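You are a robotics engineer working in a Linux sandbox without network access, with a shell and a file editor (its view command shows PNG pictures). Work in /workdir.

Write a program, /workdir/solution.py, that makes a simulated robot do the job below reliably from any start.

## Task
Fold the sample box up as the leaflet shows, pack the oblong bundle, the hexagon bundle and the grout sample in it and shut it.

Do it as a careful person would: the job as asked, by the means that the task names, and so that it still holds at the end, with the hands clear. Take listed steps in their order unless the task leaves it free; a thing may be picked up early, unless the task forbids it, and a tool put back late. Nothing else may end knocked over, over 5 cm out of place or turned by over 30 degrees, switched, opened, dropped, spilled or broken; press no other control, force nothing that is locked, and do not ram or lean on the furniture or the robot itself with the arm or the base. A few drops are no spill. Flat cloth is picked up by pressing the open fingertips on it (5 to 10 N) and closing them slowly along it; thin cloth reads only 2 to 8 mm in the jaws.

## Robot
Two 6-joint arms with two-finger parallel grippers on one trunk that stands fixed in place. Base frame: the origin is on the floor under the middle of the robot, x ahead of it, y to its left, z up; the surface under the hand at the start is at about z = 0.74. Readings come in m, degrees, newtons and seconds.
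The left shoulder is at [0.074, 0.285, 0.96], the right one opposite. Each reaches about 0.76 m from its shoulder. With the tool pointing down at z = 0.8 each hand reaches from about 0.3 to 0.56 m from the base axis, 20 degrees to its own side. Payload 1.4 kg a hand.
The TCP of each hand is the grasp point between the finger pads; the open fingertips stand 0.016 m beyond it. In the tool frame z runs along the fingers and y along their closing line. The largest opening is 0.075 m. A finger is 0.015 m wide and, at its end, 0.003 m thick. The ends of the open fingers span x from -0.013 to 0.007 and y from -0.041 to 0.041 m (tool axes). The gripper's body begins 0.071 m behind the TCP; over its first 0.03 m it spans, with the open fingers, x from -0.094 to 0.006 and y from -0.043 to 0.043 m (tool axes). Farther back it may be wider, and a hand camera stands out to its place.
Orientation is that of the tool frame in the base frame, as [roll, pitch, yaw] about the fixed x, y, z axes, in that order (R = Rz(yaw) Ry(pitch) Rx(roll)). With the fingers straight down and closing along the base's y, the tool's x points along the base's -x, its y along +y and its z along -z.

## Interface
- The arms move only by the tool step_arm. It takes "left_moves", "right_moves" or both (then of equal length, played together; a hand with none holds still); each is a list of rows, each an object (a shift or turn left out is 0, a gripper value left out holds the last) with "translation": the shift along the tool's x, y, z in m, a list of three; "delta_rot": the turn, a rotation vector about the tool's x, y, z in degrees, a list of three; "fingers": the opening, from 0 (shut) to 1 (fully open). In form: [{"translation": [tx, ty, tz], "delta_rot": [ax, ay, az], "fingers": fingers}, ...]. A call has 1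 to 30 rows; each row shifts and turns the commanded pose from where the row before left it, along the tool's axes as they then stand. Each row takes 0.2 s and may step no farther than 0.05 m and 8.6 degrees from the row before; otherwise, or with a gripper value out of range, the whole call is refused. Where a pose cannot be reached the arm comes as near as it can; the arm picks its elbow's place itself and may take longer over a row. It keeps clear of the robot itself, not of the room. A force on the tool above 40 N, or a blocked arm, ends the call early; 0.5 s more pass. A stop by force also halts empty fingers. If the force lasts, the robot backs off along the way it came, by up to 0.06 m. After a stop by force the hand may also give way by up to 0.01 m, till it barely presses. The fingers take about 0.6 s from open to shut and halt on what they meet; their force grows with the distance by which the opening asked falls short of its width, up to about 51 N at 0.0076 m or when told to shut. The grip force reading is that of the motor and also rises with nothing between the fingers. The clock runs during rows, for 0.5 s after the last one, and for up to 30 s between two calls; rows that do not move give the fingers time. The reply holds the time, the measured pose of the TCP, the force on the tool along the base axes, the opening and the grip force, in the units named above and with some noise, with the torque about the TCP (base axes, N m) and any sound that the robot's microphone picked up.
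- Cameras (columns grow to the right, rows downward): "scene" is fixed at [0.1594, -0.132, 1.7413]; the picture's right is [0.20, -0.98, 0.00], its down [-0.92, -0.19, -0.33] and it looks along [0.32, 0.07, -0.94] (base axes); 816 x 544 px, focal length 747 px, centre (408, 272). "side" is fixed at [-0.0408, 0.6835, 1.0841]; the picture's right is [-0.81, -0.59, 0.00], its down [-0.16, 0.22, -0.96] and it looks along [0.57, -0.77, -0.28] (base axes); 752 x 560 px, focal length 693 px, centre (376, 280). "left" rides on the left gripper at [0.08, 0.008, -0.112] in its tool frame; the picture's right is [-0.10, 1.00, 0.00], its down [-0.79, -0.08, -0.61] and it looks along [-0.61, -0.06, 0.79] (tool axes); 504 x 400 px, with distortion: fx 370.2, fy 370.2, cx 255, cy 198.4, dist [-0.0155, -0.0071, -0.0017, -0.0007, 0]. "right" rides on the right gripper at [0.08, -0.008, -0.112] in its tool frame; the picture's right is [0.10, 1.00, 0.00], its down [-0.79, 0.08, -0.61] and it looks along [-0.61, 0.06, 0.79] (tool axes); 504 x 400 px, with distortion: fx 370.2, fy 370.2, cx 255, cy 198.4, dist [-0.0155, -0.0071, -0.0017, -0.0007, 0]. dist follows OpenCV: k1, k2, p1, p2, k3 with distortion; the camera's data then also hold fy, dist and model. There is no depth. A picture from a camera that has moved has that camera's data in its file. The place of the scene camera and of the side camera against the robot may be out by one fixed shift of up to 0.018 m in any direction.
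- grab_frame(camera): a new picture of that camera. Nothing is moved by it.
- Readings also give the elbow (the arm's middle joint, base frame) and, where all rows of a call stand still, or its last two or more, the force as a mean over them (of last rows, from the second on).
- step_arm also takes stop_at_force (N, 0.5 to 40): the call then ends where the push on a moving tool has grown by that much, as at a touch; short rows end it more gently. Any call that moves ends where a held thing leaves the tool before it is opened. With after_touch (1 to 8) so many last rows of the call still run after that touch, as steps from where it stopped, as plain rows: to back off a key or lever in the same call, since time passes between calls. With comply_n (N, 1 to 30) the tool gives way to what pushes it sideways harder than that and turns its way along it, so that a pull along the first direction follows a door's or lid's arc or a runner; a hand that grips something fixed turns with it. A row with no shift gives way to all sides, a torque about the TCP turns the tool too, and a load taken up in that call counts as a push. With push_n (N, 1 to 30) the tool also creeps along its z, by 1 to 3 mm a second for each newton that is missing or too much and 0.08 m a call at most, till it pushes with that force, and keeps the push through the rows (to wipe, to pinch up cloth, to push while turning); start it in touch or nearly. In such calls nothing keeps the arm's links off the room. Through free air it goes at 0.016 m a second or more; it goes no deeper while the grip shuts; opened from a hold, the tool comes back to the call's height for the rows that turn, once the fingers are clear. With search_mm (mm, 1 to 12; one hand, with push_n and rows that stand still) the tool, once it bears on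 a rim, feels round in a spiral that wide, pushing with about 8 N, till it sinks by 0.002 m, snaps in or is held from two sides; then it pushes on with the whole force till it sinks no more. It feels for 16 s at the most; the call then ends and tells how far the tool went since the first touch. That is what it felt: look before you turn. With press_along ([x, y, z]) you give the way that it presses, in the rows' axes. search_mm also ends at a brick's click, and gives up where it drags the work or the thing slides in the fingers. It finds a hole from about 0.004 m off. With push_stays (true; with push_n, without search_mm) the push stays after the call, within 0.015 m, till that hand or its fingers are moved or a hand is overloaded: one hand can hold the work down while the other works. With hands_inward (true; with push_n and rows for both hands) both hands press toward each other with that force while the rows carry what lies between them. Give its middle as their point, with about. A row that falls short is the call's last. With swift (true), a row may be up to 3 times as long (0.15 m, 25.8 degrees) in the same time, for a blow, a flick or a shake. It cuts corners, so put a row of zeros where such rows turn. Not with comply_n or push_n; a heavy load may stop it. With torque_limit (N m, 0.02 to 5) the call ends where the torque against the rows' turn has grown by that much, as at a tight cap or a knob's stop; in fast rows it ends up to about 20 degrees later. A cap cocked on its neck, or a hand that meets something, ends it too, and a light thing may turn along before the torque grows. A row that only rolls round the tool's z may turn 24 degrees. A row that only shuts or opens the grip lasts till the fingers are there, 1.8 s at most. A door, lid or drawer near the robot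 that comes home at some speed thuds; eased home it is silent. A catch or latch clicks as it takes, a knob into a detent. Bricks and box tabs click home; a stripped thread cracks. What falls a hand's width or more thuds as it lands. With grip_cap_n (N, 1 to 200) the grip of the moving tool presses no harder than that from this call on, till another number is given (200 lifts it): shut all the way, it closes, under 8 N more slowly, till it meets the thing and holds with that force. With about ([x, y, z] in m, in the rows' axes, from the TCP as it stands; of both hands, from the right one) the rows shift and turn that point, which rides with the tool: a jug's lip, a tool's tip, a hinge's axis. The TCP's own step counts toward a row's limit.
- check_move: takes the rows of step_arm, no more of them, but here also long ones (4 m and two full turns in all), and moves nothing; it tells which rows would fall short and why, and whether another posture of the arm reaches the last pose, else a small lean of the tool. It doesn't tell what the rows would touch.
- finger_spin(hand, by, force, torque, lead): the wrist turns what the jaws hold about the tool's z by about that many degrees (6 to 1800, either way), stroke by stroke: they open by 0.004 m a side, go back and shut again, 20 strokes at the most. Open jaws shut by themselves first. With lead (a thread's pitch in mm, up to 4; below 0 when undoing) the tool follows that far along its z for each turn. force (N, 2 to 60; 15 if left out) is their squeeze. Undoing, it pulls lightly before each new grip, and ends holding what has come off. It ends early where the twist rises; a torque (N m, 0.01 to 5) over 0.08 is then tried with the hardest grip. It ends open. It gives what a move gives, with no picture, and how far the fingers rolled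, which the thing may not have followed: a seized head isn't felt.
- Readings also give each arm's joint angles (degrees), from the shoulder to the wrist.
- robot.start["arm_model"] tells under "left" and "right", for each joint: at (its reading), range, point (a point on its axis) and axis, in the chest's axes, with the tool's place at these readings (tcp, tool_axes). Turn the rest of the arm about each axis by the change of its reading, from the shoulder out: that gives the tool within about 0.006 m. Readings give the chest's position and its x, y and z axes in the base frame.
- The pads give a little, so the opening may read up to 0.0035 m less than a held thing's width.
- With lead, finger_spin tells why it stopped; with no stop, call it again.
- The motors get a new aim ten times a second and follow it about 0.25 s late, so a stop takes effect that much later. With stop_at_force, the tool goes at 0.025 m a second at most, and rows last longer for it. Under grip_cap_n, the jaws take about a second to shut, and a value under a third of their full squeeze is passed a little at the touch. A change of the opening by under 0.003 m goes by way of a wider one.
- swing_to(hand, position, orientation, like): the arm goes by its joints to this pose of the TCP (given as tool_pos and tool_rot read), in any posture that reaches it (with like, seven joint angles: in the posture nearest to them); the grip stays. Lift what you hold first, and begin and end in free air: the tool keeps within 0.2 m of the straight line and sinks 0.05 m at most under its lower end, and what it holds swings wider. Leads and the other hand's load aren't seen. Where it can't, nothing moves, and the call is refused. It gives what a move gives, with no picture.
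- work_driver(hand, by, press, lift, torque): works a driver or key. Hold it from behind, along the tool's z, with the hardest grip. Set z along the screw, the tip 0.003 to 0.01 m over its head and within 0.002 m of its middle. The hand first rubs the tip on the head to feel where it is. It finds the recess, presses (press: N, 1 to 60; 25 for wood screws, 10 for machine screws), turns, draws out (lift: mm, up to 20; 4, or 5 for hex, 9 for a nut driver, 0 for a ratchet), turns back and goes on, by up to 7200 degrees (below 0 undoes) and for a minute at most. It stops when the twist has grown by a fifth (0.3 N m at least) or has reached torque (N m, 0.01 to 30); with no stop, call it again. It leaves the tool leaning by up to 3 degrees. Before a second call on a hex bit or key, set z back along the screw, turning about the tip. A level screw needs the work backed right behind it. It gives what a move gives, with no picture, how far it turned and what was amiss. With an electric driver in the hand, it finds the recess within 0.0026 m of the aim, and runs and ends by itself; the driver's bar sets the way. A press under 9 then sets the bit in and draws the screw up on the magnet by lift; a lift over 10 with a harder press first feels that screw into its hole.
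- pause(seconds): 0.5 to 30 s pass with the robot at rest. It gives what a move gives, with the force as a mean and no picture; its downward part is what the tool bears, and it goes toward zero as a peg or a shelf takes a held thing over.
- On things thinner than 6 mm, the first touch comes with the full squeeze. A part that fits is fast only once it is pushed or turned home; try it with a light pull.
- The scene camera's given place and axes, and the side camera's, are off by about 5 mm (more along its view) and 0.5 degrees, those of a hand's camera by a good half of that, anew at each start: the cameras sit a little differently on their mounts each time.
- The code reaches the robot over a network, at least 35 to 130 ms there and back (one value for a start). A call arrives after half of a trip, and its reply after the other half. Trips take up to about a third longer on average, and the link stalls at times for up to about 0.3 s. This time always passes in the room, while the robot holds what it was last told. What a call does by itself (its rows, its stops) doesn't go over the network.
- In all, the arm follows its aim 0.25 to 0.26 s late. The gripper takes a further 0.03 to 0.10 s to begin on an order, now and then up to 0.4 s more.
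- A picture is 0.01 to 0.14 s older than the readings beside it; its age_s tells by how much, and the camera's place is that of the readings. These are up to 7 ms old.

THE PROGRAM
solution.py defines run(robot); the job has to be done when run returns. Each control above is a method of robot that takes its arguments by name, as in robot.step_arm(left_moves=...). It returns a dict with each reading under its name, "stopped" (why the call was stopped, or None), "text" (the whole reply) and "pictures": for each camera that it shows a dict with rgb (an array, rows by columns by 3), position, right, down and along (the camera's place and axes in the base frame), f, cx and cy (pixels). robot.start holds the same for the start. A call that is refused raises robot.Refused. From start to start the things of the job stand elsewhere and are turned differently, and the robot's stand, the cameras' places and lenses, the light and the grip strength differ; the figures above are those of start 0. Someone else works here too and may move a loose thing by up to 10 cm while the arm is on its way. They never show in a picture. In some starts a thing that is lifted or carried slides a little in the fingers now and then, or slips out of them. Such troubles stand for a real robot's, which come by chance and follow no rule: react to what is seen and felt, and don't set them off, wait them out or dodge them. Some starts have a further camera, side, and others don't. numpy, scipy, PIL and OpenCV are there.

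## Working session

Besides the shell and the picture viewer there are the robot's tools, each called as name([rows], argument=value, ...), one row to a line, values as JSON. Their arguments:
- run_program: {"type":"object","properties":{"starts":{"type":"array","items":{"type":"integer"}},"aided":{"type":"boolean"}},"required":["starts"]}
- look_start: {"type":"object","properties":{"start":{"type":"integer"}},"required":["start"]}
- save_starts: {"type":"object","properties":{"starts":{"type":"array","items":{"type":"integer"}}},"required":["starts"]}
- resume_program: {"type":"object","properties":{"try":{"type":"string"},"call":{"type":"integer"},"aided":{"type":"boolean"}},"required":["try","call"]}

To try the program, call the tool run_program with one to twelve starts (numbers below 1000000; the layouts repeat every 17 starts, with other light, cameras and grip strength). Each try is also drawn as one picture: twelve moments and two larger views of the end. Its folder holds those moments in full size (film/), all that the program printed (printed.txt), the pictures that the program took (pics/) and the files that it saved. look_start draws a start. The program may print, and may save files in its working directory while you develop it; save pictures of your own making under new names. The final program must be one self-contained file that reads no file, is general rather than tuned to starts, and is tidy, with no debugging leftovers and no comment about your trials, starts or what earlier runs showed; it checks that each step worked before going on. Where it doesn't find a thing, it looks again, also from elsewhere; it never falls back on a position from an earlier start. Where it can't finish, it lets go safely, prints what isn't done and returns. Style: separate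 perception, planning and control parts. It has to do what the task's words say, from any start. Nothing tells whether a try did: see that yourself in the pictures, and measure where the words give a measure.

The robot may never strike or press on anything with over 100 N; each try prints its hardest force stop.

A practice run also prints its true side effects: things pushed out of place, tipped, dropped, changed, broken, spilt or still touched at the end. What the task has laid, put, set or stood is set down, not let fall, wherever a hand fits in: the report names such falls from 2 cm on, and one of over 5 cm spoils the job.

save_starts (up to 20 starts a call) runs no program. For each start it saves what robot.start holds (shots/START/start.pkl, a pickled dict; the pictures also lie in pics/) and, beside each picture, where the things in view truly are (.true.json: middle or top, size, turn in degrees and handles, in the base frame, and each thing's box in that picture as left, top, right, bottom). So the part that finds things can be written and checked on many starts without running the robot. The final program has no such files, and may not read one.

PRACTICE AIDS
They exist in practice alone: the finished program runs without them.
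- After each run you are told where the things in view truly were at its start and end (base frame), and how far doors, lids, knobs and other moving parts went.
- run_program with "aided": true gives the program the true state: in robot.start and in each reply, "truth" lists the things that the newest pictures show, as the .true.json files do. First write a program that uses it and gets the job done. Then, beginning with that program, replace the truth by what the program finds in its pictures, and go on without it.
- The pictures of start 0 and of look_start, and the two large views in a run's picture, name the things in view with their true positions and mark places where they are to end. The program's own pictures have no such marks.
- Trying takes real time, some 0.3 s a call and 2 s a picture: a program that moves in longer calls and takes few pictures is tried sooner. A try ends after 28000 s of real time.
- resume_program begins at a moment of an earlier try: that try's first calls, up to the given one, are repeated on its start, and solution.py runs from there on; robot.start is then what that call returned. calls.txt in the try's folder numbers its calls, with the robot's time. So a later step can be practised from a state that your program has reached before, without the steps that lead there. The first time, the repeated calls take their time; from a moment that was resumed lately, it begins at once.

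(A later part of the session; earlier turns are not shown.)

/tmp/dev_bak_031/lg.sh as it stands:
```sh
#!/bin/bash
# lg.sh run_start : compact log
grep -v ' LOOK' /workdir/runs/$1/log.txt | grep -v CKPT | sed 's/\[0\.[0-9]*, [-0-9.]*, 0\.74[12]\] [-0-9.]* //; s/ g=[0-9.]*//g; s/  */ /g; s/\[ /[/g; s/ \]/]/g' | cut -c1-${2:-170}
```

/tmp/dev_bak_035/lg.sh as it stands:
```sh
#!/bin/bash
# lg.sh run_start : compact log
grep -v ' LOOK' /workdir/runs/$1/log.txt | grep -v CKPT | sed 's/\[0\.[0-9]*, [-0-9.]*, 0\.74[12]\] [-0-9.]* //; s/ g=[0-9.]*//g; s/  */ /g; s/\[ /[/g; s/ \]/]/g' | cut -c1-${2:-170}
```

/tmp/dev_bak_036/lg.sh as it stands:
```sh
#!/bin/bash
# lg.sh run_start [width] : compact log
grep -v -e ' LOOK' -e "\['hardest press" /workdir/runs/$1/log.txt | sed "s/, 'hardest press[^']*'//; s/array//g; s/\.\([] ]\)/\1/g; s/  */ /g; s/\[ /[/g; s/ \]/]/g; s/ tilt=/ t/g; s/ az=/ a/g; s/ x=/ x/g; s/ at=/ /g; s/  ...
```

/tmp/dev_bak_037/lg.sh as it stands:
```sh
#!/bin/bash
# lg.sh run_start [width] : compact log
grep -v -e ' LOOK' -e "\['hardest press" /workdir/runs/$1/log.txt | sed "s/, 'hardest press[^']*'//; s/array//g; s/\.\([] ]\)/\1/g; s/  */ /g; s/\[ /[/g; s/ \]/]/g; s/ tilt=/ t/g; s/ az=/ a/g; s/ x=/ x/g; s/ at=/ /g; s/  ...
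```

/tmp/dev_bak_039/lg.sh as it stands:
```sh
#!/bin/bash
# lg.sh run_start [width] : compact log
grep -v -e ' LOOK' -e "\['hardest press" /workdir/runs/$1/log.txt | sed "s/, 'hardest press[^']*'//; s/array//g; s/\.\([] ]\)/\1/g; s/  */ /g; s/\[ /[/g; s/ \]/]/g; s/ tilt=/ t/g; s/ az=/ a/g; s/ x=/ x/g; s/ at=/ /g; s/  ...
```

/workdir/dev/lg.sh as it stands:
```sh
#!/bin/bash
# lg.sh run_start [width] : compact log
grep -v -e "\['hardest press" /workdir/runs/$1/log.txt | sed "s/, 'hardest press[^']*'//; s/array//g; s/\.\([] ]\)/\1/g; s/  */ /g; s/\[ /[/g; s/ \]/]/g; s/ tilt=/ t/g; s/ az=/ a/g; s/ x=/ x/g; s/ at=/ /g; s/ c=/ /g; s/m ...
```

```bash
cd /workdir; cat dev/job.py
```

```text
# ----------------------------------------------------------------------------- the job

class Trouble(Exception):
    """A piece of work went wrong; the hands are to back off before anything else is tried."""


class Surprise(Trouble):
    """Before anything was touched, things turned out to be other than planned."""


class Failure(Exception):
    """The job can't be finished."""


def other(hand):
    return HANDS[hand == "left"]


class Job:
    def __init__(self, robot):
        self.rig = Rig(robot)
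        self.belief, self.random = self.rig.belief, np.random.default_rng(1)
        self.eye = np.array(robot.start["pictures"]["scene"]["position"])
        self.things, self.packed, self.loads, self.gripping = {}, {}, {}, set()
        self.table, self.leaflet, self.whim, self.amiss = None, None, 0, 0.0

    def scene(self):
        box = self.belief.box()
        things = {**self.things, **{name: box @ frame for name, frame in self.packed.items()}}
        scene = Scene(self.belief.arms, self.eye, self.table, self.leaflet, things, box, self.belief.angles(), self.whim,
                      self.rig.bumps)
        return scene.but(loads=dict(self.loads))

    def asking(self):
        """The scene for a plan that is to be carried out: the robot is asked whether its arms may come so near each other."""

        def allows(worker, holder):
            ways = {worker.hand: [*worker.commands[:1]] * (len(holder.commands) - 1) + [*worker.commands],
                    holder.hand: [*holder.commands] + [*holder.commands[-1:]] * (len(worker.commands) - 1)}
            return not self.rig.objects_to({hand: self.belief.box() @ np.array(way) for hand, way in ways.items()}, 10)

        return self.scene().but(allows=allows)

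    def bent(self, crease, least):
        return lambda: self.belief.angle(crease) > least

    def ensure(self, what, done, act, creases=(), tries=5):
        """Do a piece of work on these creases until it is seen to be done, going another way after each try that failed."""
        self.rig.bumps = 0
        for self.whim in range(tries):
            try:
                if done():
                    return
                act()
            except Surprise as surprise:
                print("%s: %s" % (what, surprise))
                self.review()
            except Trouble as trouble:
                print("%s: %s" % (what, trouble))
                self.get_clear()
                self.belief.loosen("box", [8, 8, 2])
                for crease in {*self.belief.springy(), *creases}:
                    self.belief.loosen(crease, 20 if crease in creases else 3)
                self.inspect()
        if not done():
            raise Failure(what)

    def get_clear(self):
        """Put down what is carried, let go of what is held, and take the hands up."""
        for hand in list(self.loads):
            self.set_down(hand)
        for hand in list(self.gripping):
            self.back_off(hand)
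        for apart in (0, 0.03, 0.05, 0.05):
            stop = self.back_off(*HANDS, apart=apart)
            if self.rig.unsure and not stop:
                self.rig.regain(self.rig.unsure)
            if not stop and not self.rig.unsure:
                break

    def set_down(self, hand):
        """Lower what a hand carries straight down till it stands, and let it go."""
        tool, load = self.rig.tool(hand), self.loads.pop(hand)
        balls = carried(tool[None], load)[0]
        down = raised(tool, TABLE - (balls[:, 2] - balls[:, 3]).min())
        self.rig.move(0.04, {"stop_at_force": 12}, **{hand: Step(down, -3 * Z)})
        self.back_off(hand)

    # -- looking

    def survey(self):
        """Find the cameras' true places, the blank, the table and the leaflet; with the hands aside, if need be."""
        pictures = self.rig.robot.start["pictures"]
        for aside in (None, (0.27, 0.3, 1.05), (0.25, 0.42, 1.0)):
            if aside:
                self.rig.move(**{h: pose(aim(-Z, -X), aside * np.array([1, np.sign(BASES[h][1]), 1])) for h in HANDS})
            views = [self.view(camera, None if aside else pictures[camera]) for camera in ("scene", *HANDS)]
            if not aside:
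                for view in views[1:]:
                    fit_fingers(self.belief, view, OPEN)
            share, box = find_blank(self.belief, views[0])
            self.belief.reset("box", stand_of(box) * [1000, 1000, 1], [15, 15, 2])
            borne = [fit_box(self.belief, view)[0] for view in views]
            self.report("survey %.2f %s" % (share, borne), 0, None, None)
            if share > 0.4 and borne[0] > 60:
                self.table, self.leaflet = find_site(self.belief, views)
                if self.leaflet is not None:
                    return
        raise Failure("finding the blank and the leaflet")

    def view(self, camera, picture=None):
        view, box = self.rig.view(camera, picture), self.belief.box()
        arms = [balls[0] for name, hand in self.rig.hands.items() for tool in [self.rig.tool(name)[None]]
                for balls in (hand_balls(tool, hand.width), arm_balls(hand.arm.inverse(tool)[2]))]
        things = [carried((box @ frame)[None], thing_balls(name))[0] for name, frame in self.packed.items()]
        things += [carried(self.rig.tool(hand)[None], load)[0] for hand, load in self.loads.items()]
        things += [carried(frame[None], thing_balls(name))[0] for name, frame in self.things.items() if is_inside(box, frame)]
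        view.leave_out(self.belief.camera(view), np.vstack([*arms, TRUNK_EDGE]), np.vstack([np.zeros((0, 4)), *things]) + [0, 0, 0, 0.005])
        return view

    def look(self, *hands):
        """Bring the belief about the box up to date from these hands' cameras and the scene camera."""
        self.amiss = follow_box(self.belief, [self.view(camera) for camera in (*hands, "scene")])

    def review(self):
        if self.amiss > 1 or self.belief.unsure(5):
            self.inspect()

    def inspect(self):
        """Look at the box from afar with both hands' cameras, and from other sides while some of it stays unclear."""
        tried = []
        for _ in range(3):
            middles = np.array([corners.mean(0) for corners in self.belief.shape()])
            unsure = middles[EDGES.family(self.belief.unsure(5))]
            target = apply(self.belief.box(), np.vstack([middles[:1], unsure if len(unsure) else middles]).mean(0))
            scene, goals, avoid = self.scene(), {}, None
            for hand in HANDS[::1 if target[1] > 0 else -1]:
                watch = plan_watch(scene, hand, self.belief.mount(hand), target, self.rig.tool(hand), avoid, tried)
                if watch is not None:
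                    goals[hand], avoid = watch, scene.balls(hand, watch[None], OPEN)[0]
            tried += goals.values()
            try:
                self.travel(dict.fromkeys(goals, OPEN), **goals)
            except Trouble as trouble:
                print("looking at the box: %s" % trouble)
                self.get_clear()
            self.look(*HANDS)
            if self.amiss <= 1 and not self.belief.unsure(5):
                return
        for crease in self.belief.unsure(5):
            self.belief.reset(crease, self.belief.angle(crease), 4.9)

    def spot(self, view, name, around=None, reach=0.45):
        """Find a thing in a view, near a place or anywhere, also on top of another. Tells whether it was seen."""
        around = np.array([0.5, -0.1, TABLE + ITEMS[name][2] / 2]) if around is None else around
        score, frame = find_thing(self.belief, view, name, around, reach)
        self.trace_thing(view, name, score, frame)
        expected = reach < 0.1 and np.linalg.norm(frame[:2, 3] - around[:2]) < 0.015
        if score < (0.3 if expected else PLAINLY_SEEN[name]) or self.scene().on_table(frame[:3, 3]) < -0.01:
            return False
        height = self.scene().resting_height(name, frame[:3, 3])
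        if not expected and abs(height - frame[2, 3]) > 0.01:
            score, frame = find_thing(self.belief, view, name, np.array([*frame[:2, 3], height]), 0.03)
            if score < 0.7:
                return False
        if name in self.things:
            turned = rotvec(frame[:3, :3] @ self.things[name][:3, :3].T)[2]
            frame[:3, :3] = turn(Z, 0 if name == "grout sample" else wrap(2 * turned) / 2) @ self.things[name][:3, :3]
        self.things[name] = frame
        return True

    def search(self, *names):
        """Look for things from above and, if need be, with a hand's camera from one place after another."""
        for target in (None, (0.45, -0.25), (0.3, -0.1), (0.58, -0.15), (0.4, -0.42), (0.55, 0.05), (0.3, 0.15), (0.6, -0.4), (0.4, 0.4)):
            missing = [name for name in names if name not in self.things and name not in self.packed]
            if not missing:
                return
            hand = "right" if target is None or target[1] < 0.1 else "left"
            if target is not None:
                balls = self.scene().balls(other(hand), self.rig.tool(other(hand))[None], OPEN)[0]
                watch = plan_watch(self.scene(), hand, self.belief.mount(hand), np.array([*target, TABLE]), self.rig.tool(hand), balls)
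                if watch is None:
                    continue
                self.travel({hand: OPEN}, **{hand: watch})
            for camera in (hand, "scene", other(hand)):
                view = missing and self.rig.view(camera)
                missing = [name for name in missing if not self.spot(view, name)]
        if missing:
            raise Trouble("the " + missing[0] + " is not to be seen")

    # -- moving

    def step(self, tool, force=NONE, width=None, at=(0, 0, TIP)):
        """A step given in the box frame."""
        box = self.belief.box()
        return Step(box @ tool, box[:3, :3] @ force, at, None if width is None else width / OPEN)

    def move(self, speed, options=None, **ways):
        stop = self.rig.move(speed, options, **ways)
        if stop:
            raise Trouble("a move was stopped: " + stop)

    def travel(self, widths, **goals):
        """Take the hands through free air to these poses in the base frame, with these openings."""
        for hand in set(goals) - set(self.loads):
            scene = self.scene()
            if min(scene.room(hand, scene.balls(hand, self.rig.tool(hand)[None], self.rig.hands[hand].width))) < 0.004:
                if self.back_off(hand, least=0.035):
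                    raise Trouble("the hand is not free")
        now = {h: self.rig.tool(h) for h in HANDS}
        opened = {h: max(widths.get(h, 0), self.rig.hands[h].width) for h in HANDS}
        ways = next((ways for ways in plan_travel(self.scene(), now, goals, opened, self.random) if not self.rig.objects_to(ways)), None)
        if ways is None:
            raise Trouble("no free way")
        self.move(0.22, **{h: [Step(T, fingers=widths[h] / OPEN if h in widths else None) for T in way]
                           for h, way in ways.items()})
        if max(np.linalg.norm(self.rig.miss(hand)) for hand in ways) > 0.03:
            self.rig.regain(HANDS)
            raise Trouble("a hand is not where it was sent")
        for hand in goals:
            self.rig.learn_friction(hand)

    def go_alone(self, option, width, target):
        """One hand goes to where its work begins; the other gets out of the way and watches."""
        idle, box = other(option.hand), self.belief.box()
        watch = plan_watch(self.scene(), idle, self.belief.mount(idle), apply(box, target), self.rig.tool(idle), option.sweeps)
        if watch is None:
            raise Trouble("no place for the idle hand")
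        self.travel({option.hand: width, idle: OPEN}, **{option.hand: box @ option.keys[0], idle: watch})
        self.confirm(idle, option.hand)

    def confirm(self, *hands):
        """Look again before touching the box: the plan holds only if it still stands about as it did."""
        stand, shape = stand_of(self.belief.box()), np.vstack(self.belief.shape())
        self.look(*hands)
        if self.amiss > 4:
            raise Surprise("the box does not look as it should")
        if np.linalg.norm((stand_of(self.belief.box()) - stand) * [1, 1, 0.002]) > 0.025:
            raise Surprise("the box is not where it was")
        if np.linalg.norm(np.vstack(self.belief.shape()) - shape, axis=1).max() > 0.016:
            raise Surprise("the box is not bent as it seemed")

    def expect(self, angles, spread):
        for crease, angle in angles.items():
            self.belief.reset(crease, angle, spread)

    def back_off(self, *hands, least=0.025, apart=0.0):
        """Ease off and rise, straight up or so far away from the other hand."""
        ways, tools = {}, {hand: self.rig.tool(hand) for hand in HANDS}
        up = max(least, *(TABLE + HOVER - apply(tools[hand], [0, 0, TIP])[2] for hand in hands))
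        for hand in hands:
            away = unit((apply(tools[hand], -0.1 * Z) - apply(tools[other(hand)], -0.1 * Z)) * [1, 1, 0] + 0.2 * BASES[hand] * Y)
            eased = Step(tools[hand], fingers=min(self.rig.hands[hand].width / OPEN + 0.3, 1) if hand in self.gripping else None)
            ways[hand] = [eased] * 3 + [Step(shifted(tools[hand], up * Z * (tools[hand][2, 3] < 1.05) + apart * away))]
        self.gripping -= set(hands)
        return self.rig.move(0.12, {"grip_cap_n": 200}, **ways)

    # -- folding

    def lift(self, crease):
        """Stand across the crease, nip the flat panel's cut edge and roll it up, so that a finger fits under it."""
        fold, (cost, option, rolled) = FOLDS[crease], plan_lift(self.scene(), crease)
        self.report("lift %s %d" % (crease, rolled), cost, option, None)
        if option is None:
            raise Trouble("no way to lift the " + crease)
        hand, level = option.hand, turn(np.cross(fold.outward, Z), 3) @ option.keys[1][:3, :3]
        inner = np.array([0, -np.sign(level[:, 1] @ fold.outward) * OPEN / 2, TIP])

        def stand(roll, width, press=0.0, up=0.0, asked=None, spread=0.0):
            tool = straddling(level, fold.outward, option.made_of + up * Z, roll, width)
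            return self.step(tool, -press * Z, asked, inner * [1, width / OPEN * (1 - 2 * spread), 1])

        def nip(press):
            self.move(0.03, **{hand: [stand(-3, OPEN, up=-0.003), stand(-3, OPEN, press, spread=0.2)]})
            self.gripping.add(hand)
            self.move(0.03, {"grip_cap_n": 0.6 * rolled}, **{hand: [stand(-3, 0.069, press, asked=0.048, spread=0.2)] * 6})
            self.move(0.1, **{hand: [stand(fold.roll, 0.066, min(press, rolled))] * 3})
            self.check("rolled")
            caught = self.rig.hands[hand].width > 0.0495 and self.rig.hands[hand].squeeze > 2.5
            if caught:
                self.rig.wait(3)
            self.move(0.1, {"grip_cap_n": 200}, **{hand: [stand(fold.roll, 0.066, 10, asked=OPEN), stand(fold.roll, OPEN)]})
            self.gripping.discard(hand)
            return caught
< truncated lines 287-528 >
...idth, (0, finger * rear * width / 2, TIP)) for tools, width, force, _ in stations]
                                   for stations, finger in zip(stages, (1, 1, -1, 1))]
        self.stroke(0.08, worker, None, [Step(shifted(pull[0].tool, self.belief.box()[:3, :3] @ [0, 0.006, up])) for up in (0.04, 0)])
        self.drive(worker, None, pull, X, 0.015, 10)
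        self.expect({name: stages[0][-1][3][name] for name in LOWERED}, 3)
        self.belief.loosen("box", [3, 3, 1])
        if over:
            self.stroke(0.05, worker, None, over)
            if self.rig.hands[worker.hand].width > over[-1].fingers * OPEN + 0.006:
                raise Trouble("the finger has caught on the flap's edge")
        self.check("over")
        self.travel({holder.hand: 0.0}, **{holder.hand: self.belief.box() @ holder.keys[0]})
        self.look(holder.hand, worker.hand)
        if self.amiss > 2.5:
            raise Trouble("the lid did not come over as it should")
        self.move(0.1, **{holder.hand: self.step(holder.keys[1])})
        self.move(0.03, **{holder.hand: self.step(holder.keys[2])})
        if tuck:
            self.drive(worker, holder, tuck, X, 0.007, 16)
            self.check("tucked")
        self.stroke(0.04, worker, holder, press[:1])
        self.drive(worker, holder, press, X, 0.008, 14, -2 * Z)
        self.check("pressed")
        self.rig.wait(10)
        self.back_off(worker.hand, least=0.11)
        self.stroke(0.05, holder, None, [self.step(holder.keys[1])])
        self.back_off(holder.hand, least=0.09)
        self.expect({"back": 88, "lid": 94}, 4)
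        self.expect({"flap": 86}, SURE)
        self.belief.loosen("box", [4, 4, 1.5])
        self.inspect()

    def stand_lid(self):
        angle = self.belief.angle
        if angle("back") < 38 or angle("back") + angle("lid") < 60:
            self.raise_lid()
        if angle("back") < 30 or angle("back") + angle("lid") < 52:
            raise Trouble("the lid does not stay up")

    def shut(self):
        self.stand_lid()
        if self.belief.angle("flap") < 48:
            self.bend_flap()
            self.stand_lid()
        if self.belief.angle("flap") < 48:
            raise Trouble("the flap does not stay bent")
        self.tuck()

    def arrange(self, work, cost_of, good):
        """Slide the box to where this piece of work can be done, unless it can be done where it stands."""
        for _ in range(2):
            stand = plan_stand(self.scene(), work, cost_of, good - 0.3 * min(self.whim, 3))
            if stand is None:
                return
            goal = standing(stand)[0]
            for _ in range(3):
                if self.slide(goal) == 1:
                    break
            good += 1.5

    def slide(self, far_goal):
        """Take the box by a standing wall and slide it toward this pose; tells what share of the way one grip served for."""
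        for share in (1, 0.6, 0.35):
            goal = blend(self.belief.box(), far_goal, share)
            cost, option = plan_slide(self.scene(), goal)
            if option is not None:
                break
        else:
            raise Trouble("no way to slide the box")
        self.report("slide %s %s" % (stand_of(goal) * [100, 100, 1], share), cost, option, None)
        hand, pinched = option.hand, standing_walls(self.belief.angles())
        self.go_alone(option, JAWS if pinched else OPEN, option.keys[1][:3, 3])
        if pinched:
            self.shut_on(option)
            self.tow(hand, goal)
            self.open_off(hand)
        else:
            self.press_on(option, DRAG_PRESS)
            self.tow(hand, goal, DRAG_PRESS)
            self.back_off(hand, least=0.06)
            self.belief.loosen("box", [15, 15, 6])
        self.belief.loosen("box", [5, 5, 2])
        self.look(hand, other(hand))
        self.review()
        return share

    def tow(self, hand, goal, press=0.0):
        """Take the box along to this pose with the hand that holds it or presses on it."""
        box = self.belief.box()
        held = inv(box) @ self.rig.hands[hand].last.tool
        force = press * (0.55 * unit((goal @ held - box @ held)[:3, 3] + 1e-9) - Z)
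        self.move(0.06 if press else 0.08, **{hand: [Step(blend(box, goal, share) @ held, force) for share in np.linspace(0, 1, 9)]})
        self.check("towed")
        self.belief.get("box")[:] += [*(1000 * (goal - box)[:2, 3]), rotvec(goal[:3, :3] @ box[:3, :3].T)[2]]

    def press_on(self, option, press):
        hand, down = option.hand, option.keys[1]
        self.move(0.12, **{hand: self.step(raised(down, 0.012))})
        self.move(0.04, **{hand: [self.step(raised(down, -0.003)), self.step(down, -press * Z)]})

    def shut_on(self, option):
        """Come down over a standing panel with the jaws ajar and shut them on it."""
        hand, (above, around, held) = option.hand, option.keys[:3]
        self.move(0.08, **{hand: [self.step(above), self.step(around)]})
        self.rig.settle(hand, within=0.002)
        self.gripping.add(hand)
        self.move(0.05, {"grip_cap_n": 30}, **{hand: [self.step(around, width=self.rig.hands[hand].width)] + [self.step(held, width=0.0)] * 4})
        self.check("pinched")
        if self.rig.hands[hand].width < 0.001:
            raise Trouble("the card is not between the fingers")

    def open_off(self, hand, back=0.04):
        last = self.rig.hands[hand].last
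        opened = Step(last.tool, fingers=0.022 / OPEN)
        self.move(0.1, {"grip_cap_n": 200}, **{hand: [Step(last.tool), opened, opened, opened, Step(last.tool @ pose(p=-back * Z))]})
        self.gripping.discard(hand)

    def roll_front(self):
        """Press the inner wall over the ears, and nip it down against the front wall till its tabs click."""
        self.arrange("roll", lambda scene: plan_roll(scene)[0], 1.0)
        cost, worker, holder = plan_roll(self.asking())
        self.report("roll", cost, worker, holder)
        if worker is None:
            raise Trouble("no way to reach the front wall")
        level, place = worker.made_of
        stations = roll_stations(level[None], np.array([place]), self.belief.angles())
        self.take_hold(worker, holder, stations[0][1])
        steps = [self.step(tools[0], force, width, (0, np.sign(level[1, 1]) * width / 2, TIP))
                 for tools, width, force, _ in stations]
        clicks = self.rig.clicks
        if len(steps) > 1:
            self.come_beside(worker, holder, steps[0], -0.014 * Y)
            self.drive(worker, holder, steps[:-2], X, 0.009, 20)
        else:
            self.stroke(0.06, worker, holder, steps)
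        self.check("tucked")
        nipped = steps[-1].tool
        self.gripping.add(worker.hand)
        self.stroke(0.06, worker, holder, [Step(nipped, -3 * Z, fingers=0.0105 / OPEN)] * 3)
        self.check("closed")
        ridge = bearing(level[None], np.array([place]))[0]
        self.stroke(0.06, worker, holder, [self.step(raised(ridge, 0.008), -2 * Z, at=RAIL)])
        for press in (19, 24, 24, 27, 24, 27):
            for load, width in ((press, 0.0105), (press, 0), (4, 0)):
                if self.rig.clicks < clicks + 2 and (load > 4 or self.rig.hands[worker.hand].width > 0.009):
                    self.stroke(0.04, worker, holder, [self.step(ridge, -load * Z, width, RAIL)] * 3, lax=True)
                    self.check("borne" if width else "squeezed")
        self.expect(*((LATCHED, 3) if self.rig.clicks > clicks else (dict(zip(CHAIN, (50, 33, 70))), 12)))
        self.stroke(0.08, worker, holder, [Step(self.rig.hands[worker.hand].last.tool, fingers=0.03 / OPEN)] * 3)
        self.gripping.discard(worker.hand)
        self.let_go(worker, holder)
        self.inspect()

    # -- the loose things

    def carry(self, name, plan):
        """Pick a thing up and set it down as planned."""
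        cost, pick, put = plan
        self.report("carry " + name, cost, None, None)
        if pick is None:
            del self.things[name]
            raise Trouble("no way to carry it")
        hand, planned, size = pick.hand, self.things[name], ITEMS[name][1]
        pick.sweeps = np.vstack([pick.balls, put.balls])
        self.go_alone(pick, OPEN, NONE)
        if not self.spot(self.rig.view(hand), name, planned[:3, 3], 0.06):
            del self.things[name]
            raise Surprise("it is not where it was")
        change = inv(planned) @ self.things[name]
        if np.linalg.norm(change[:3, 3] * [1, 1, 3]) > 0.035 or abs(rotvec(change[:3, :3])[2]) > 15:
            raise Surprise("it has been moved")
        tool = self.things.pop(name) @ pick.made_of
        self.move(0.12, **{hand: [drawn_back(tool), blend(drawn_back(tool), tool, 0.6)]})
        self.move(0.05, **{hand: tool})
        self.rig.settle(hand, within=0.002)
        self.gripping.add(hand)
        self.move(0.1, {"grip_cap_n": 200}, **{hand: [Step(tool, fingers=0.0)] * 5})
        self.check("taken")
        self.feel_thing(hand, size)
        self.loads[hand] = carried(inv(pick.made_of)[None], thing_balls(name))[0]
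        self.move(0.1, **{hand: drawn_back(tool)})
        self.feel_thing(hand, size)
        self.travel({}, **{hand: self.belief.box() @ put.keys[0]})
        self.feel_thing(hand, size)
        self.look(hand, other(hand))
        self.move(0.1, **{hand: self.step(put.keys[0])})
        self.rig.settle(hand, within=0.002)
        self.move(0.06, **{hand: self.step(raised(put.keys[2], 0.012))})
        self.rig.settle(hand, within=0.002)
        down = self.step(put.keys[2], -3 * Z)
        self.move(0.03, **{hand: [self.step(raised(put.keys[2], -0.002)), down]})
        self.check("put")
        ajar = Step(down.tool, fingers=(size + 0.01) / OPEN)
        self.move(0.08, **{hand: [ajar] * 4 + [self.step(raised(put.keys[2], HOVER))]})
        self.gripping.discard(hand)
        del self.loads[hand]
        self.things[name] = self.belief.box() @ put.made_of
        return hand

    def feel_thing(self, hand, size):
        if abs(self.rig.hands[hand].width - size + 0.001) > 0.0045:
            raise Trouble("it is not between the fingers")

    def in_the_way(self, parked):
        """The things that lie on others or, if there are none, those that lie where the box is to be folded."""
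        stacked = [name for name, frame in self.things.items() if frame[2, 3] > TABLE + ITEMS[name][2] / 2 + 0.012]
        return stacked or [name for name, frame in self.things.items()
                           if name not in parked and np.linalg.norm(frame[:2, 3] - WORK_MIDDLE) < 0.35]

    def clear_room(self):
        """Move the things aside that are in the way."""
        parked = set()

        def park():
            self.search(*ITEMS)
            plans = {name: plan_parking(self.scene(), name) for name in self.in_the_way(parked)}
            name = min(plans, key=lambda name: plans[name][0], default=None)
            if name is None or plans[name][1] is None:
                parked.update(ITEMS)
            else:
                self.carry(name, plans[name])
                parked.add(name)

        self.ensure("moving the samples aside", lambda: len(parked) == len(ITEMS), park, tries=10)

    def pack(self, name):
        self.search(name)
        plan = plan_packing(self.scene(), name)
        if plan[0] > 2.5:
            self.arrange("pack", lambda scene: plan_parking(scene, name, 0.3)[0], 9)
            self.carry(name, plan_parking(self.scene(), name, 0.3))
            self.arrange("pack", lambda scene: plan_packing(scene, name)[0], 1.5)
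            plan = plan_packing(self.scene(), name)
        hand = self.carry(name, plan)
        put = self.things.pop(name)
        if not any(self.spot(self.rig.view(camera), name, put[:3, 3], 0.05) for camera in (hand, "scene", other(hand))):
            self.inspect()
            self.search(name)
        if is_inside(self.belief.box(), self.things[name]):
            self.packed[name] = inv(self.belief.box()) @ self.things.pop(name)

    # -- the whole job, in the leaflet's order

    def fold_sides(self):
        for side in sorted(SIDES, key=lambda side: folding_cost(self.scene(), side, 162)):
            self.ensure("the %s side" % side, self.bent(side, 81.5), lambda: self.fold(side, 162, 10, 18), FOLDS[side].family, 6)

    def turn_ears(self):
        """Turn the four ears in, and see to them once more, for one may be knocked while the next is turned."""
        self.ensure("the front wall's edge", lambda: not is_flat(self.belief.angles(), "front"), lambda: self.raise_edge("front"), ["inner"])
        for ear in 2 * [side + end for end in (" front ear", " back ear") for side in SIDES]:
            self.ensure("the " + ear, self.bent(ear, 76), lambda: self.turn_ear(ear), [ear])

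    def fold_front(self):
        """Roll the front wall over its ears; with its tabs in their slots it holds the ears and the sides square."""
        self.ensure("the front wall", self.bent("front", 24), lambda: self.fold("front", 72, 0), CHAIN)
        self.ensure("the inner wall", lambda: self.rig.clicks and self.belief.angle("front") > STAYS_UP, self.roll_front, CHAIN)
        square = {**LATCHED, "near": 90, "far": 90, "near front ear": 88, "far front ear": 88}
        self.expect(square, 1)
        self.belief.locked.update(square)

    def fold_lid(self):
        angle = self.belief.angle
        for wing in ("far wing", "near wing"):
            self.ensure("the " + wing, self.bent(wing, 88), lambda: self.fold(wing, 162, 8, 14), [wing])
        self.ensure("the flap", self.bent("flap", 52), lambda: self.fold("flap", 114 + 4 * self.whim, 5, 16), ["flap"])
        self.ensure("lifting the lid", lambda: angle("back") + 0.7 * angle("lid") > 11, self.lift_lid, LID_CHAIN)
        self.ensure("the back wall", self.bent("back", 28), self.fold_back, LID_CHAIN)

    def pack_all(self):
        for name in ITEMS:
            self.ensure("packing the " + name, lambda: name in self.packed, lambda: self.pack(name), tries=6)

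    def shut_lid(self):
        angle = self.belief.angle
        self.ensure("shutting the lid", lambda: angle("back") + angle("lid") > 166 and self.amiss < 2, self.shut, LID_CHAIN, 7)

    def stages(self):
        return {"finding the blank": self.survey, "making room": self.clear_room, "folding the sides": self.fold_sides,
                "turning the ears": self.turn_ears, "folding the front wall": self.fold_front,
                "folding the lid": self.fold_lid, "packing": self.pack_all, "shutting the box": self.shut_lid}


def run(robot):
    """Fold the sample box up, pack the three samples in it and shut it."""
    job = Job(robot)
    undone = job.stages()
    try:
        for name, stage in job.stages().items():
            stage()
            del undone[name]
    except (Failure, robot.Refused) as failure:
        job.get_clear()
        print("Gave up on %s. Not done: %s." % (failure, ", ".join(undone)))
    else:
        print("The box is folded, packed and shut.")
```

```bash
cd /workdir; sed -n 286,530p dev/job.py
```

```text
            return caught

        self.go_alone(option, OPEN, fold.edge)
        self.move(0.12, **{hand: stand(-3, OPEN, up=0.014)})
        self.look(hand)
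        press = min(NIP_PRESS, rolled + 5)
        for nips in range(4):
            self.move(0.12, **{hand: stand(-3, OPEN, up=0.014)})
            self.rig.settle(hand)
            try:
                caught = nip(press)
            except Trouble as trouble:
                if "force" not in str(trouble):
                    raise
                caught, press = False, press - 4
            self.move(0.1, {"grip_cap_n": 200}, **{hand: stand(10, OPEN, up=0.035, asked=OPEN)})
            self.gripping.discard(hand)
            self.expect({"top": 4} if crease == "front" else {}, 2)
            self.expect({fold.panel: 9 + 7 * caught}, 11)
            self.belief.loosen("box", [2, 2, 0.7])
            self.look(hand, other(hand))
            unsure = fold.panel in self.belief.unsure(5)
            if nips > 0 if unsure else not is_flat(self.belief.angles(), crease, 0.019 if crease == "front" else 0.013):
                break
        self.back_off(hand)
        self.review()

    def raise_edge(self, crease):
        self.arrange(crease, lambda scene: plan_lift(scene, crease)[0], 1.0)
        self.lift(crease)

    def take_hold(self, worker, holder, width=0.0):
        box = self.belief.box()
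        self.travel({worker.hand: width, holder.hand: 0.0}, **{option.hand: box @ option.keys[0] for option in (worker, holder)})
        self.confirm(worker.hand, holder.hand)
        down = holder.keys[1]
        self.move(0.12, **{holder.hand: self.step(raised(down, 0.012)), worker.hand: self.step(worker.keys[0])})
        self.move(0.04, **{holder.hand: [self.step(raised(down, -0.003)), self.step(down, -HOLD_PRESS * Z)]})

    def stroke(self, speed, worker, holder, steps, lax=False):
        """The worker goes through these steps, or with lax as far as it can; the holder bears most of their sideways push."""
        ways = {worker.hand: steps}
        if holder:
            held = self.rig.hands[holder.hand].last
            ways[holder.hand] = [Step(held.tool, step.force * [-0.75, -0.75, 0] + held.force[2] * Z) for step in steps]
        for _ in range(4):
            stop = self.rig.move(speed, **ways)
            if not stop or lax and "left the tool" not in stop:
                return
            if "left the tool" not in stop and "force on the tool" not in stop:
                break
            ways = {hand: way[-1:] for hand, way in ways.items()}
        raise Trouble("a move was stopped: " + stop)

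    def drive(self, worker, holder, steps, along, stride=0.012, most=13.0, extra=NONE):
        """Work along the steps stride by stride, adding to their force whatever keeps the hand on its way."""
        hand, along = worker.hand, self.belief.box()[:3, :3] @ along
        points = np.array([apply(step.tool, step.at) for step in steps])
        moves = np.diff(points, axis=0)
        way = np.r_[0, np.cumsum(np.linalg.norm(moves, axis=1) + 1e-5)]
        goal, off, stays = 0.0, 0.0, 0
        for _ in range(int(2.5 * way[-1] / stride) + 6):
            goal = min(goal + max(stride - 1.5 * max(off - 0.003, 0), 0.2 * stride), way[-1])
            i = min(np.searchsorted(way, goal, "right") - 1, len(moves) - 1)
            step = steps[i].toward(steps[i + 1], (goal - way[i]) / (way[i + 1] - way[i]))
            step.force = step.force + extra
            if np.linalg.norm(step.force) > most:
                if goal > 0.85 * way[-1]:
                    break
                raise Trouble("the card does not give")
            self.stroke(0.06, worker, holder, [step])
            miss = self.rig.miss(hand, step.at)
            miss -= along * np.clip(miss @ along, -0.01, 0.01)
            off, stays = np.linalg.norm(miss), stays + (goal == way[-1])
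            self.trace(goal, way[-1], off, step, hand)
            if stays and off < 0.002 + 0.001 * stays:
                break
            extra = extra + 0.7 * self.rig.hands[hand].force_for(miss * max(1 - 0.0015 / off, 0))
            aside = extra - unit(moves[i] + 1e-9) * (unit(moves[i] + 1e-9) @ extra)
            extra = extra - aside * max(1 - 2.5 / (np.linalg.norm(aside) + 1e-9), 0)
        return self.rig.hands[hand].last, extra

    def come_beside(self, worker, holder, first, away):
        """Bring the worker down a little away from its first step, gently where the table is near."""
        outside = shifted(first.tool, self.belief.box()[:3, :3] @ away)
        self.stroke(0.12, worker, holder, [Step(raised(outside, 0.014))])
        self.stroke(0.03, worker, holder, [Step(outside)])
        self.check("outside")
        self.stroke(0.05, worker, holder, [first])

    def sweep(self, fold, worker, holder, now, over, seconds, most):
        """Push the panel round to this angle, keep it there a while, and ease it back. Tells the angles it is left at."""
        axes, place, start = worker.keys[1][None, :3, :3], np.array([worker.made_of]), now[fold.crease]
        depth = min(fold.depth, fold.corner(now, 0.0)[2] - 0.001)
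        states = fold.states(now, over, int((over - start) / 9) + 2)
        steps = [self.step(tool_poses(axes, fold.tips(axes, state, place, depth))[0], fold.push(state, start, fold.ramp(axes)[0]))
                 for state in states]
        steps[0].force = self.belief.box()[:3, :3] @ (-2.0 * fold.outward - 0.5 * Z)
        self.come_beside(worker, holder, steps[0], fold.berth(now)[0] * fold.outward)
        last, _ = self.drive(worker, holder, steps, fold.along, most=most)
        self.check("over")
        if seconds:
            self.rig.wait(seconds)
        rest = max(start, 0.58 * over - 7)
        eased = [i for i in range(len(states) - 2, -1, -1) if states[i + 1][fold.crease] > rest - 7]
        self.stroke(0.08, worker, holder, [Step(steps[i].tool, unit(steps[i].force + 1e-9) * np.linalg.norm(last.force) *
                                                0.8 * (i - eased[-1]) / len(eased)) for i in eased])
        return {**now, fold.crease: rest}

    def let_go(self, worker, holder):
        if self.back_off(worker.hand) or self.back_off(holder.hand):
            self.back_off(*HANDS)
        self.belief.loosen("box", [3, 3, 1])

    def fold(self, crease, over, seconds, most=11.5):
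        fold = FOLDS[crease]
        self.arrange(crease, lambda scene: folding_cost(scene, crease, over), 2.0)
        for _ in range(2):
            if is_flat(self.belief.angles(), crease):
                self.lift(crease)
                self.whim += is_flat(self.belief.angles(), crease)
        now = self.belief.angles()
        if is_flat(now, crease):
            raise Trouble("its edge did not come up")
        cost, worker, holder = plan_fold(self.asking(), crease, fold.states(now, over, 5))
        self.report(crease, cost, worker, holder)
        if worker is None:
            raise Trouble("no way to reach the " + crease)
        self.take_hold(worker, holder)
        now = self.belief.angles()
        if fold.corner(now, 0.0)[2] < fold.depth + 0.004 and over > 90:
            now = self.sweep(fold, worker, holder, now, 62, 0, most)
        self.expect({crease: self.sweep(fold, worker, holder, now, over, seconds, most)[crease]}, 9)
        for name in fold.family[1:]:
            angle, spread = (-22, 14) if name.endswith(" ear") else (now[name], 8 if name == "inner" else 3.5)
            self.expect({name: angle}, spread)
        self.let_go(worker, holder)
        self.inspect()

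    def turn_ear(self, ear):
        """Pinch an ear, turn it as far as the wrist goes, and leave its side upright."""
        self.arrange(ear, lambda scene: plan_ear(scene, ear)[0], 1.5)
        cost, worker, holder, lead, goal = plan_ear(self.asking(), ear)
        self.report(ear + " %d lead %d" % (goal, lead), cost, worker, holder)
        if worker is None:
            raise Trouble("no way to reach the " + ear)
        self.take_hold(worker, holder, ear_jaws(lead))
        (axes, spot), first = worker.made_of, self.belief.angle(ear) + lead
        self.shut_on(worker)
        held = lambda state, moment=0.0: self.step(pinching(axes, panel_frames(state)[ear], spot), moment * panel_frames(state)[ear][:3, 2])
        self.stroke(0.12, worker, holder, [held(state, 1.0) for state in ear_states(ear, first, goal, 12)[1:]])
        self.check("turned")
        self.rig.wait(7)
        rest = {ear: 0.6 * goal - 1, PANELS[ear][0]: 90}
        self.stroke(0.12, worker, holder, [held({**rest, ear: (goal + rest[ear]) / 2}), held(rest)])
        self.check("back")
        self.open_off(worker.hand)
        self.expect({ear: rest[ear]}, 4)
        self.belief.loosen(PANELS[ear][0], 2)
        self.let_go(worker, holder)
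        self.look(worker.hand, holder.hand)
        self.review()

    def lift_lid(self):
        """Pinch the flap and lift the lid by it, till the back wall's crease stays bent."""
        self.arrange("lid", lambda scene: plan_lid_lift(scene)[0], 1.6)
        cost, worker, holder = plan_lid_lift(self.asking())
        self.report("lid lift", cost, worker, holder)
        if worker is None:
            raise Trouble("no way to lift the lid")
        self.take_hold(worker, holder, JAWS)
        (axes, spot), states = worker.made_of, lifting_states(self.belief.angles(), 9)
        self.shut_on(worker)
        steps = [self.step(pinching(axes, panel_frames(state)["flap"], spot), 1.2 * panel_frames(state)["lid"][:3, 2]) for state in states]
        self.stroke(0.1, worker, holder, steps[1:])
        self.check("lifted")
        self.rig.wait(2)
        self.stroke(0.1, worker, holder, [Step(step.tool) for step in steps[-2:2:-1]])
        self.open_off(worker.hand)
        self.expect({"back": 18, "lid": 2, "flap": self.belief.angle("flap")}, 5.5)
        self.let_go(worker, holder)
        self.inspect()

    def fold_back(self):
        """Fold the back wall up; an ear that stands out stops it, so after a vain try such ears are turned in again."""
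        for ear in ("near back ear", "far back ear"):
            if self.whim and self.belief.angle("back") < 22 and self.belief.angle(ear) < 85:
                self.turn_ear(ear)
        self.fold("back", 82, 8)

    def raise_lid(self):
        """Push the lid up from behind till it stays standing."""
        self.arrange("shut", shutting_cost, 1.8)
        fold, (cost, worker) = FOLDS["back"], plan_raise(self.scene())
        self.report("raise", cost, worker, None)
        if worker is None:
            raise Trouble("no way to raise the lid")
        self.go_alone(worker, 0.0, 0.1 * Y)
        axes, place, now = worker.keys[1][None, :3, :3], np.array([worker.made_of]), self.belief.angles()
        at = lambda state, force=NONE: self.step(tool_poses(axes, fold.tips(axes, state, place, fold.depth))[0], force)
        steps = [at(state, fold.push(state, now["back"], 90)) for state in raising_states(now, 5)]
        self.come_beside(worker, None, steps[0], fold.berth(now)[0] * fold.outward)
        self.drive(worker, None, steps, X, 0.015, 12)
        self.check("over")
        self.rig.wait(6)
        self.stroke(0.08, worker, None, [at({**now, "back": back, "lid": lid}) for back, lid in ((78, 33), (62, 24), (48, 12))])
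        self.back_off(worker.hand, least=0.05)
        self.expect(RAISED, 7)
        self.belief.loosen("box", [4, 4, 1.5])
        self.inspect()

    def bend_flap(self, flap=122):
        """Pinch the flap of the raised lid and bend it anew."""
        self.arrange("shut", lambda scene: plan_flap_bend(scene, flap)[0], 2.0)
        cost, worker, goal = plan_flap_bend(self.scene(), flap)
        self.report("flap bend %s" % goal, cost, worker, None)
        if worker is None:
            raise Trouble("no way to bend the flap")
        self.go_alone(worker, JAWS, 0.1 * Y)
        (axes, spot), now = worker.made_of, self.belief.angles()
        rest = {"back": (now["back"] + goal["back"]) / 2, "lid": (now["lid"] + goal["lid"]) / 2, "flap": 0.5 * flap}
        held = lambda states: [self.step(pinching(axes, panel_frames(state)["flap"], spot)) for state in states[1:]]
        self.shut_on(worker)
        self.stroke(0.08, worker, None, held(bending_states(now, goal, 12)))
        self.check("over")
        self.rig.wait(7)
        self.stroke(0.08, worker, None, held(bending_states({**now, **goal}, rest, 6)))
        self.open_off(worker.hand)
        self.expect(rest, 12)
        self.belief.loosen("box", [12, 12, 4])
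        self.inspect()

    def tuck(self):
        """Pull the lid over, tuck its flap in behind the front wall and press the lid home; the flap's spring keeps it shut."""
        self.arrange("shut", lambda scene: plan_tuck(scene)[0], 2.0)
        cost, worker, holder = plan_tuck(self.asking())
        self.report("tuck", cost, worker, holder)
        if worker is None:
            raise Trouble("no way to shut the lid")
        self.go_alone(worker, OPEN, 0.03 * Z)
        level, place = worker.made_of
        stages, rear = tuck_stations(level[None], np.array([place]), self.belief.angles()), np.sign(level[1, 1])
        pull, over, tuck, press = [[self.step(tools[0], force, width, (0, finger * rear * width / 2, TIP)) for tools, width, force, _ in stations]
                                   for stations, finger in zip(stages, (1, 1, -1, 1))]
        self.stroke(0.08, worker, None, [Step(shifted(pull[0].tool, self.belief.box()[:3, :3] @ [0, 0.006, up])) for up in (0.04, 0)])
```

```bash
cd /workdir; dev/lg.sh 050_start129 170 | head -120
```

```text
P 0 survey 0.72 [122.48543346001838, 100.50213641020024, 59.461460779768586] 0.00 - | -
 SPOT right o 0.20 [477 -234] (([-8., 3]), -5)
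 SPOT right h 0.89 [301 -153] (([-7., -5]), -2)
 SPOT right g 0.80 [241 3] (([-6., -3]), 2)
 SPOT scene o 0.04 [121 -365] (([-364., -128]), -81)
 SPOT left o 0.09 [471 -223] (([-14., 14]), 3)
 SPOT right o 0.81 [485 -239] (([0., -2]), -1)
P 6 carry oblong bundle 0.56 - | -
11 L lrs 112-0 0-0 126-2 box -2 1 0 
 SPOT right o 0.79 [479 -238] (([-6., -1]), -1)
 15 taken 0 r: w=50.9 [2 -1 1]
21 L rls 0-0 107-0 126-3 box 0 2 0 
 28 put 0 r: w=50.9 [1 -2 1]
P 29 carry hexagon bundle 0.88 - | -
34 L lrs 97-1 25-0 121-1 box 0 2 0 
 SPOT right h 0.79 [303 -144] (([-5., 4]), -2)
 38 taken 0 r: w=50.6 [2 1 2]
44 L rls 0-0 103-1 119-1 box 1 2 0 
 49 put 0 r: w=50.6 [1 0 1]
P 50 carry grout sample 1.95 - | -
55 L lrs 89-1 60-0 110-1 box -1 2 0 
 SPOT right g 0.88 [245 8] (([-2., 2]), 2)
 59 taken 0 r: w=46.8 [0 -0 -1]
65 L rls 0-0 99-1 119-1 box -1 2 0 
 68 put 0 r: w=46.8 [2 1 -1]
DONE moving the samples aside 69 t=73 cpu=6
P 69 slide [29 2 10] 1 -0.14 l -0.14 [0 35 3] t0 a-180 x75 | -
75 L rls 9-0 73-0 131-7 box -1 2 0 
 78 towed 0 l: w=74.9 [6 -3 -4]
82 L lrs 41-0 32-0 93-2 box 0 0 0 
P 82 lift far 27 1.05 l 1.05 [74 0 3] t7 a74 x98 | -
87 L rls 71-1 68-1 77-4 box 2 -3 -1 
90 L ls 28-1 85-2 box 2 -3 -1 
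 96 rolled 0 l: w=47.8 [4 -4 5]
101 L lrs 30-1 45-1 88-2 box 1 -3 -1 far=10/16
 108 rolled 0 l: w=56.1 [5 -8 4]
114 L lrs 12-0 26-0 67-2 * box 0 -3 -1 far=8/27~6
120 L lrs 36-0 84-4 64-2 box 0 -3 -1 far=28/27
 >> 121 ['right hand would fall short: row 17, 18, 19 (row 17: the arm would meet the other arm; short by 0.022 m and 0.0 degrees; another posture of the arm reaches the 
P 122 far 3.60 r 1.05 0.0 t32 a-90 x180 | l 0.79 [-25 60 3] t24 a60 x-120
127 L rls 63-0 28-13 83-1 AMISS 1.0*** box 0 -3 -1 
 >> 154 ['stopped in row 1 (right hand): the arm was blocked (hand on something outside)']
the far side: a move was stopped: stopped in row 1 (right hand): the arm was blocked (hand on something outside)
160 L lrs 13-34 14-43 40-10 AMISS 4.0*** box 14 -2 2 far=113/83 ffe=0/-1~20 fbe=-1/-1
165 L lrs 84-1 79-4 59-0 * box 0 -2 -1 ffe=-1/-1 fbe=-1/-1
DONE the far side 165 t=193 cpu=26
P 165 slide [41 2 20] 1 0.02 l 0.02 [122 55 0] t11 a55 x91 | -
170 L rls 55-2 55-0 71-1 box -1 -2 -1 
 175 pinched 0 l: w=2.1 [1 -5 -0]
 176 towed 0 l: w=2.1 [-5 -2 -5]
180 L lrs 79-5 108-0 119-2 box 0 -5 -1 
P 180 lift near 27 0.05 l 0.05 [-74 28 3] t7 a106 x82 | -
185 L rls 45-0 50-1 103-6 box 0 -6 -1 
188 L ls 29-2 112-3 box 0 -6 -1 
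 195 rolled 0 l: w=47.0 [-7 -2 4]
200 L lrs 53-1 46-0 113-0 box 0 -5 -1 near=0/0
 207 rolled 0 l: w=47.4 [-4 2 4]
212 L lrs 48-1 44-0 113-0 box 1 -6 -1 near=-1/0
 219 rolled 0 l: w=59.0 [-1 -0 1]
225 L lrs 5-1 44-0 108-0 box 1 -6 -1 near=16/18~11
231 L lrs 55-1 19-2 75-1 box 1 -6 -1 near=16/18~11
236 L lrs 81-14 58-5 91-0 box 1 -6 -1 near=20/18
P 237 near 1.80 r 0.73 -55.0 t32 a-135 x99 | l 0.07 [0 -25 3] t12 a90 x121
242 L rls 34-11 60-1 109-0 box 1 -6 -1 
 262 over near=40 0 l: w=0.0 [-5 -1 0] r: w=0.1 [15 6 -1]
 293 over near=15 0 l: w=0.0 [-7 -2 0] r: w=0.1 [6 10 4]
302 L lrs 107-6 57-24 64-1 AMISS 1.3*** box -2 -7 -1 near=33/15 nfe=-7/0 nbe=-7/1
307 L lrs 96-3 73-8 82-1 box -2 -7 -1 near=31/15 nfe=-6/0 nbe=-6/1
P 308 near 2.03 r 0.52 -55.0 t24 a-158 x93 | l 0.12 [25 0 3] t12 a90 x151
313 L rls 48-19 66-0 102-1 AMISS 1.1*** box 1 -6 -1 nfe=-5/0 nbe=-5/1
 334 over near=19 nbe=1 nfe=0 0 l: w=0.1 [-13 -7 0] r: w=0.0 [8 -0 -4]
 366 over near=19 nbe=1 nfe=0 0 l: w=0.1 [-12 -8 1] r: w=0.0 [9 6 7]
375 L lrs 111-7 88-25 61-1 * box -3 -6 -1 near=34/19 nfe=-6/0 nbe=-6/1
P 376 near 1.38 r 0.66 -55.0 t24 a-158 x93 | l 0.26 [25 -25 3] t12 a90 x121
381 L rls 50-4 55-1 106-0 * box 1 -5 0 nbe=-6/1
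 401 over nbe=1 0 l: w=0.0 [-13 -4 0] r: w=0.1 [8 -0 -3]
 433 over nbe=1 0 l: w=0.0 [-11 -4 0] r: w=0.1 [10 7 7]
442 L lrs 115-7 83-24 65-1 AMISS 1.0*** box -2 -6 -2 near=34/19 nfe=-5/0 nbe=-6/1
447 L lrs 101-1 74-2 88-1 box -2 -6 -2 near=31/19 nfe=-4/0 nbe=-5/1
P 448 near 1.24 r 0.44 -55.0 t24 a-135 x95 | l 0.64 [25 -55 3] t24 a90 x154
453 L rls 41-0 54-0 105-0 * box 1 -5 -1 nbe=-4/1
 473 over near=39 nbe=1 nfe=0 0 l: w=0.3 [-9 -7 3] r: w=0.2 [14 1 -0]
 498 over nbe=1 nfe=0 0 l: w=0.3 [-13 -8 2] r: w=0.2 [3 7 3]
507 L lrs 115-9 46-24 69-1 AMISS 1.4*** box -1 -6 -1 near=38/18 nfe=-7/0 nbe=-8/1 ffe=-1
512 L lrs 95-4 76-1 92-1 box -1 -6 -1 near=36/18 nfe=-6/0 nbe=-7/1
P 513 near 1.17 r 0.43 -55.0 t24 a-135 x95 | l 0.47 [25 -25 3] t24 a90 x154
518 L rls 46-0 68-0 102-0 * box 1 -6 -1 nfe=-6/0 nbe=-6/1
 538 over near=39 nbe=1 nfe=0 0 l: w=0.1 [-9 -7 2] r: w=0.0 [14 -0 -0]
 566 over nbe=1 nfe=0 0 l: w=0.1 [-12 -7 1] r: w=0.0 [3 5 2]
575 L lrs 118-5 60-20 75-1 AMISS 1.0*** box -2 -6 -1 near=32/18 nfe=-5/0 nbe=-5/1
580 L lrs 110-0 106-1 106-1 box -1 -6 -1 near=30/18 nfe=-4/0
P 581 near 1.32 r 0.44 -55.0 t24 a-158 x93 | l 0.61 [25 -25 3] t24 a90 x154
586 L rls 51-0 68-1 102-0 * box 1 -5 0 nbe=-4/1
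 607 over near=38 nbe=1 0 l: w=0.0 [-9 -6 1] r: w=0.0 [14 1 1]
 639 over nbe=1 0 l: w=0.0 [-9 -7 2] r: w=0.0 [7 6 4]
648 L lrs 121-6 77-22 71-1 box -1 -6 -2 near=32/18 nfe=-5/0 nbe=-5/1
DONE the near side 648 t=760 cpu=75
Gave up on the near side Not done: folding the sides, turning the ears, folding the front wall, folding the lid, packing, shutting the box.
```

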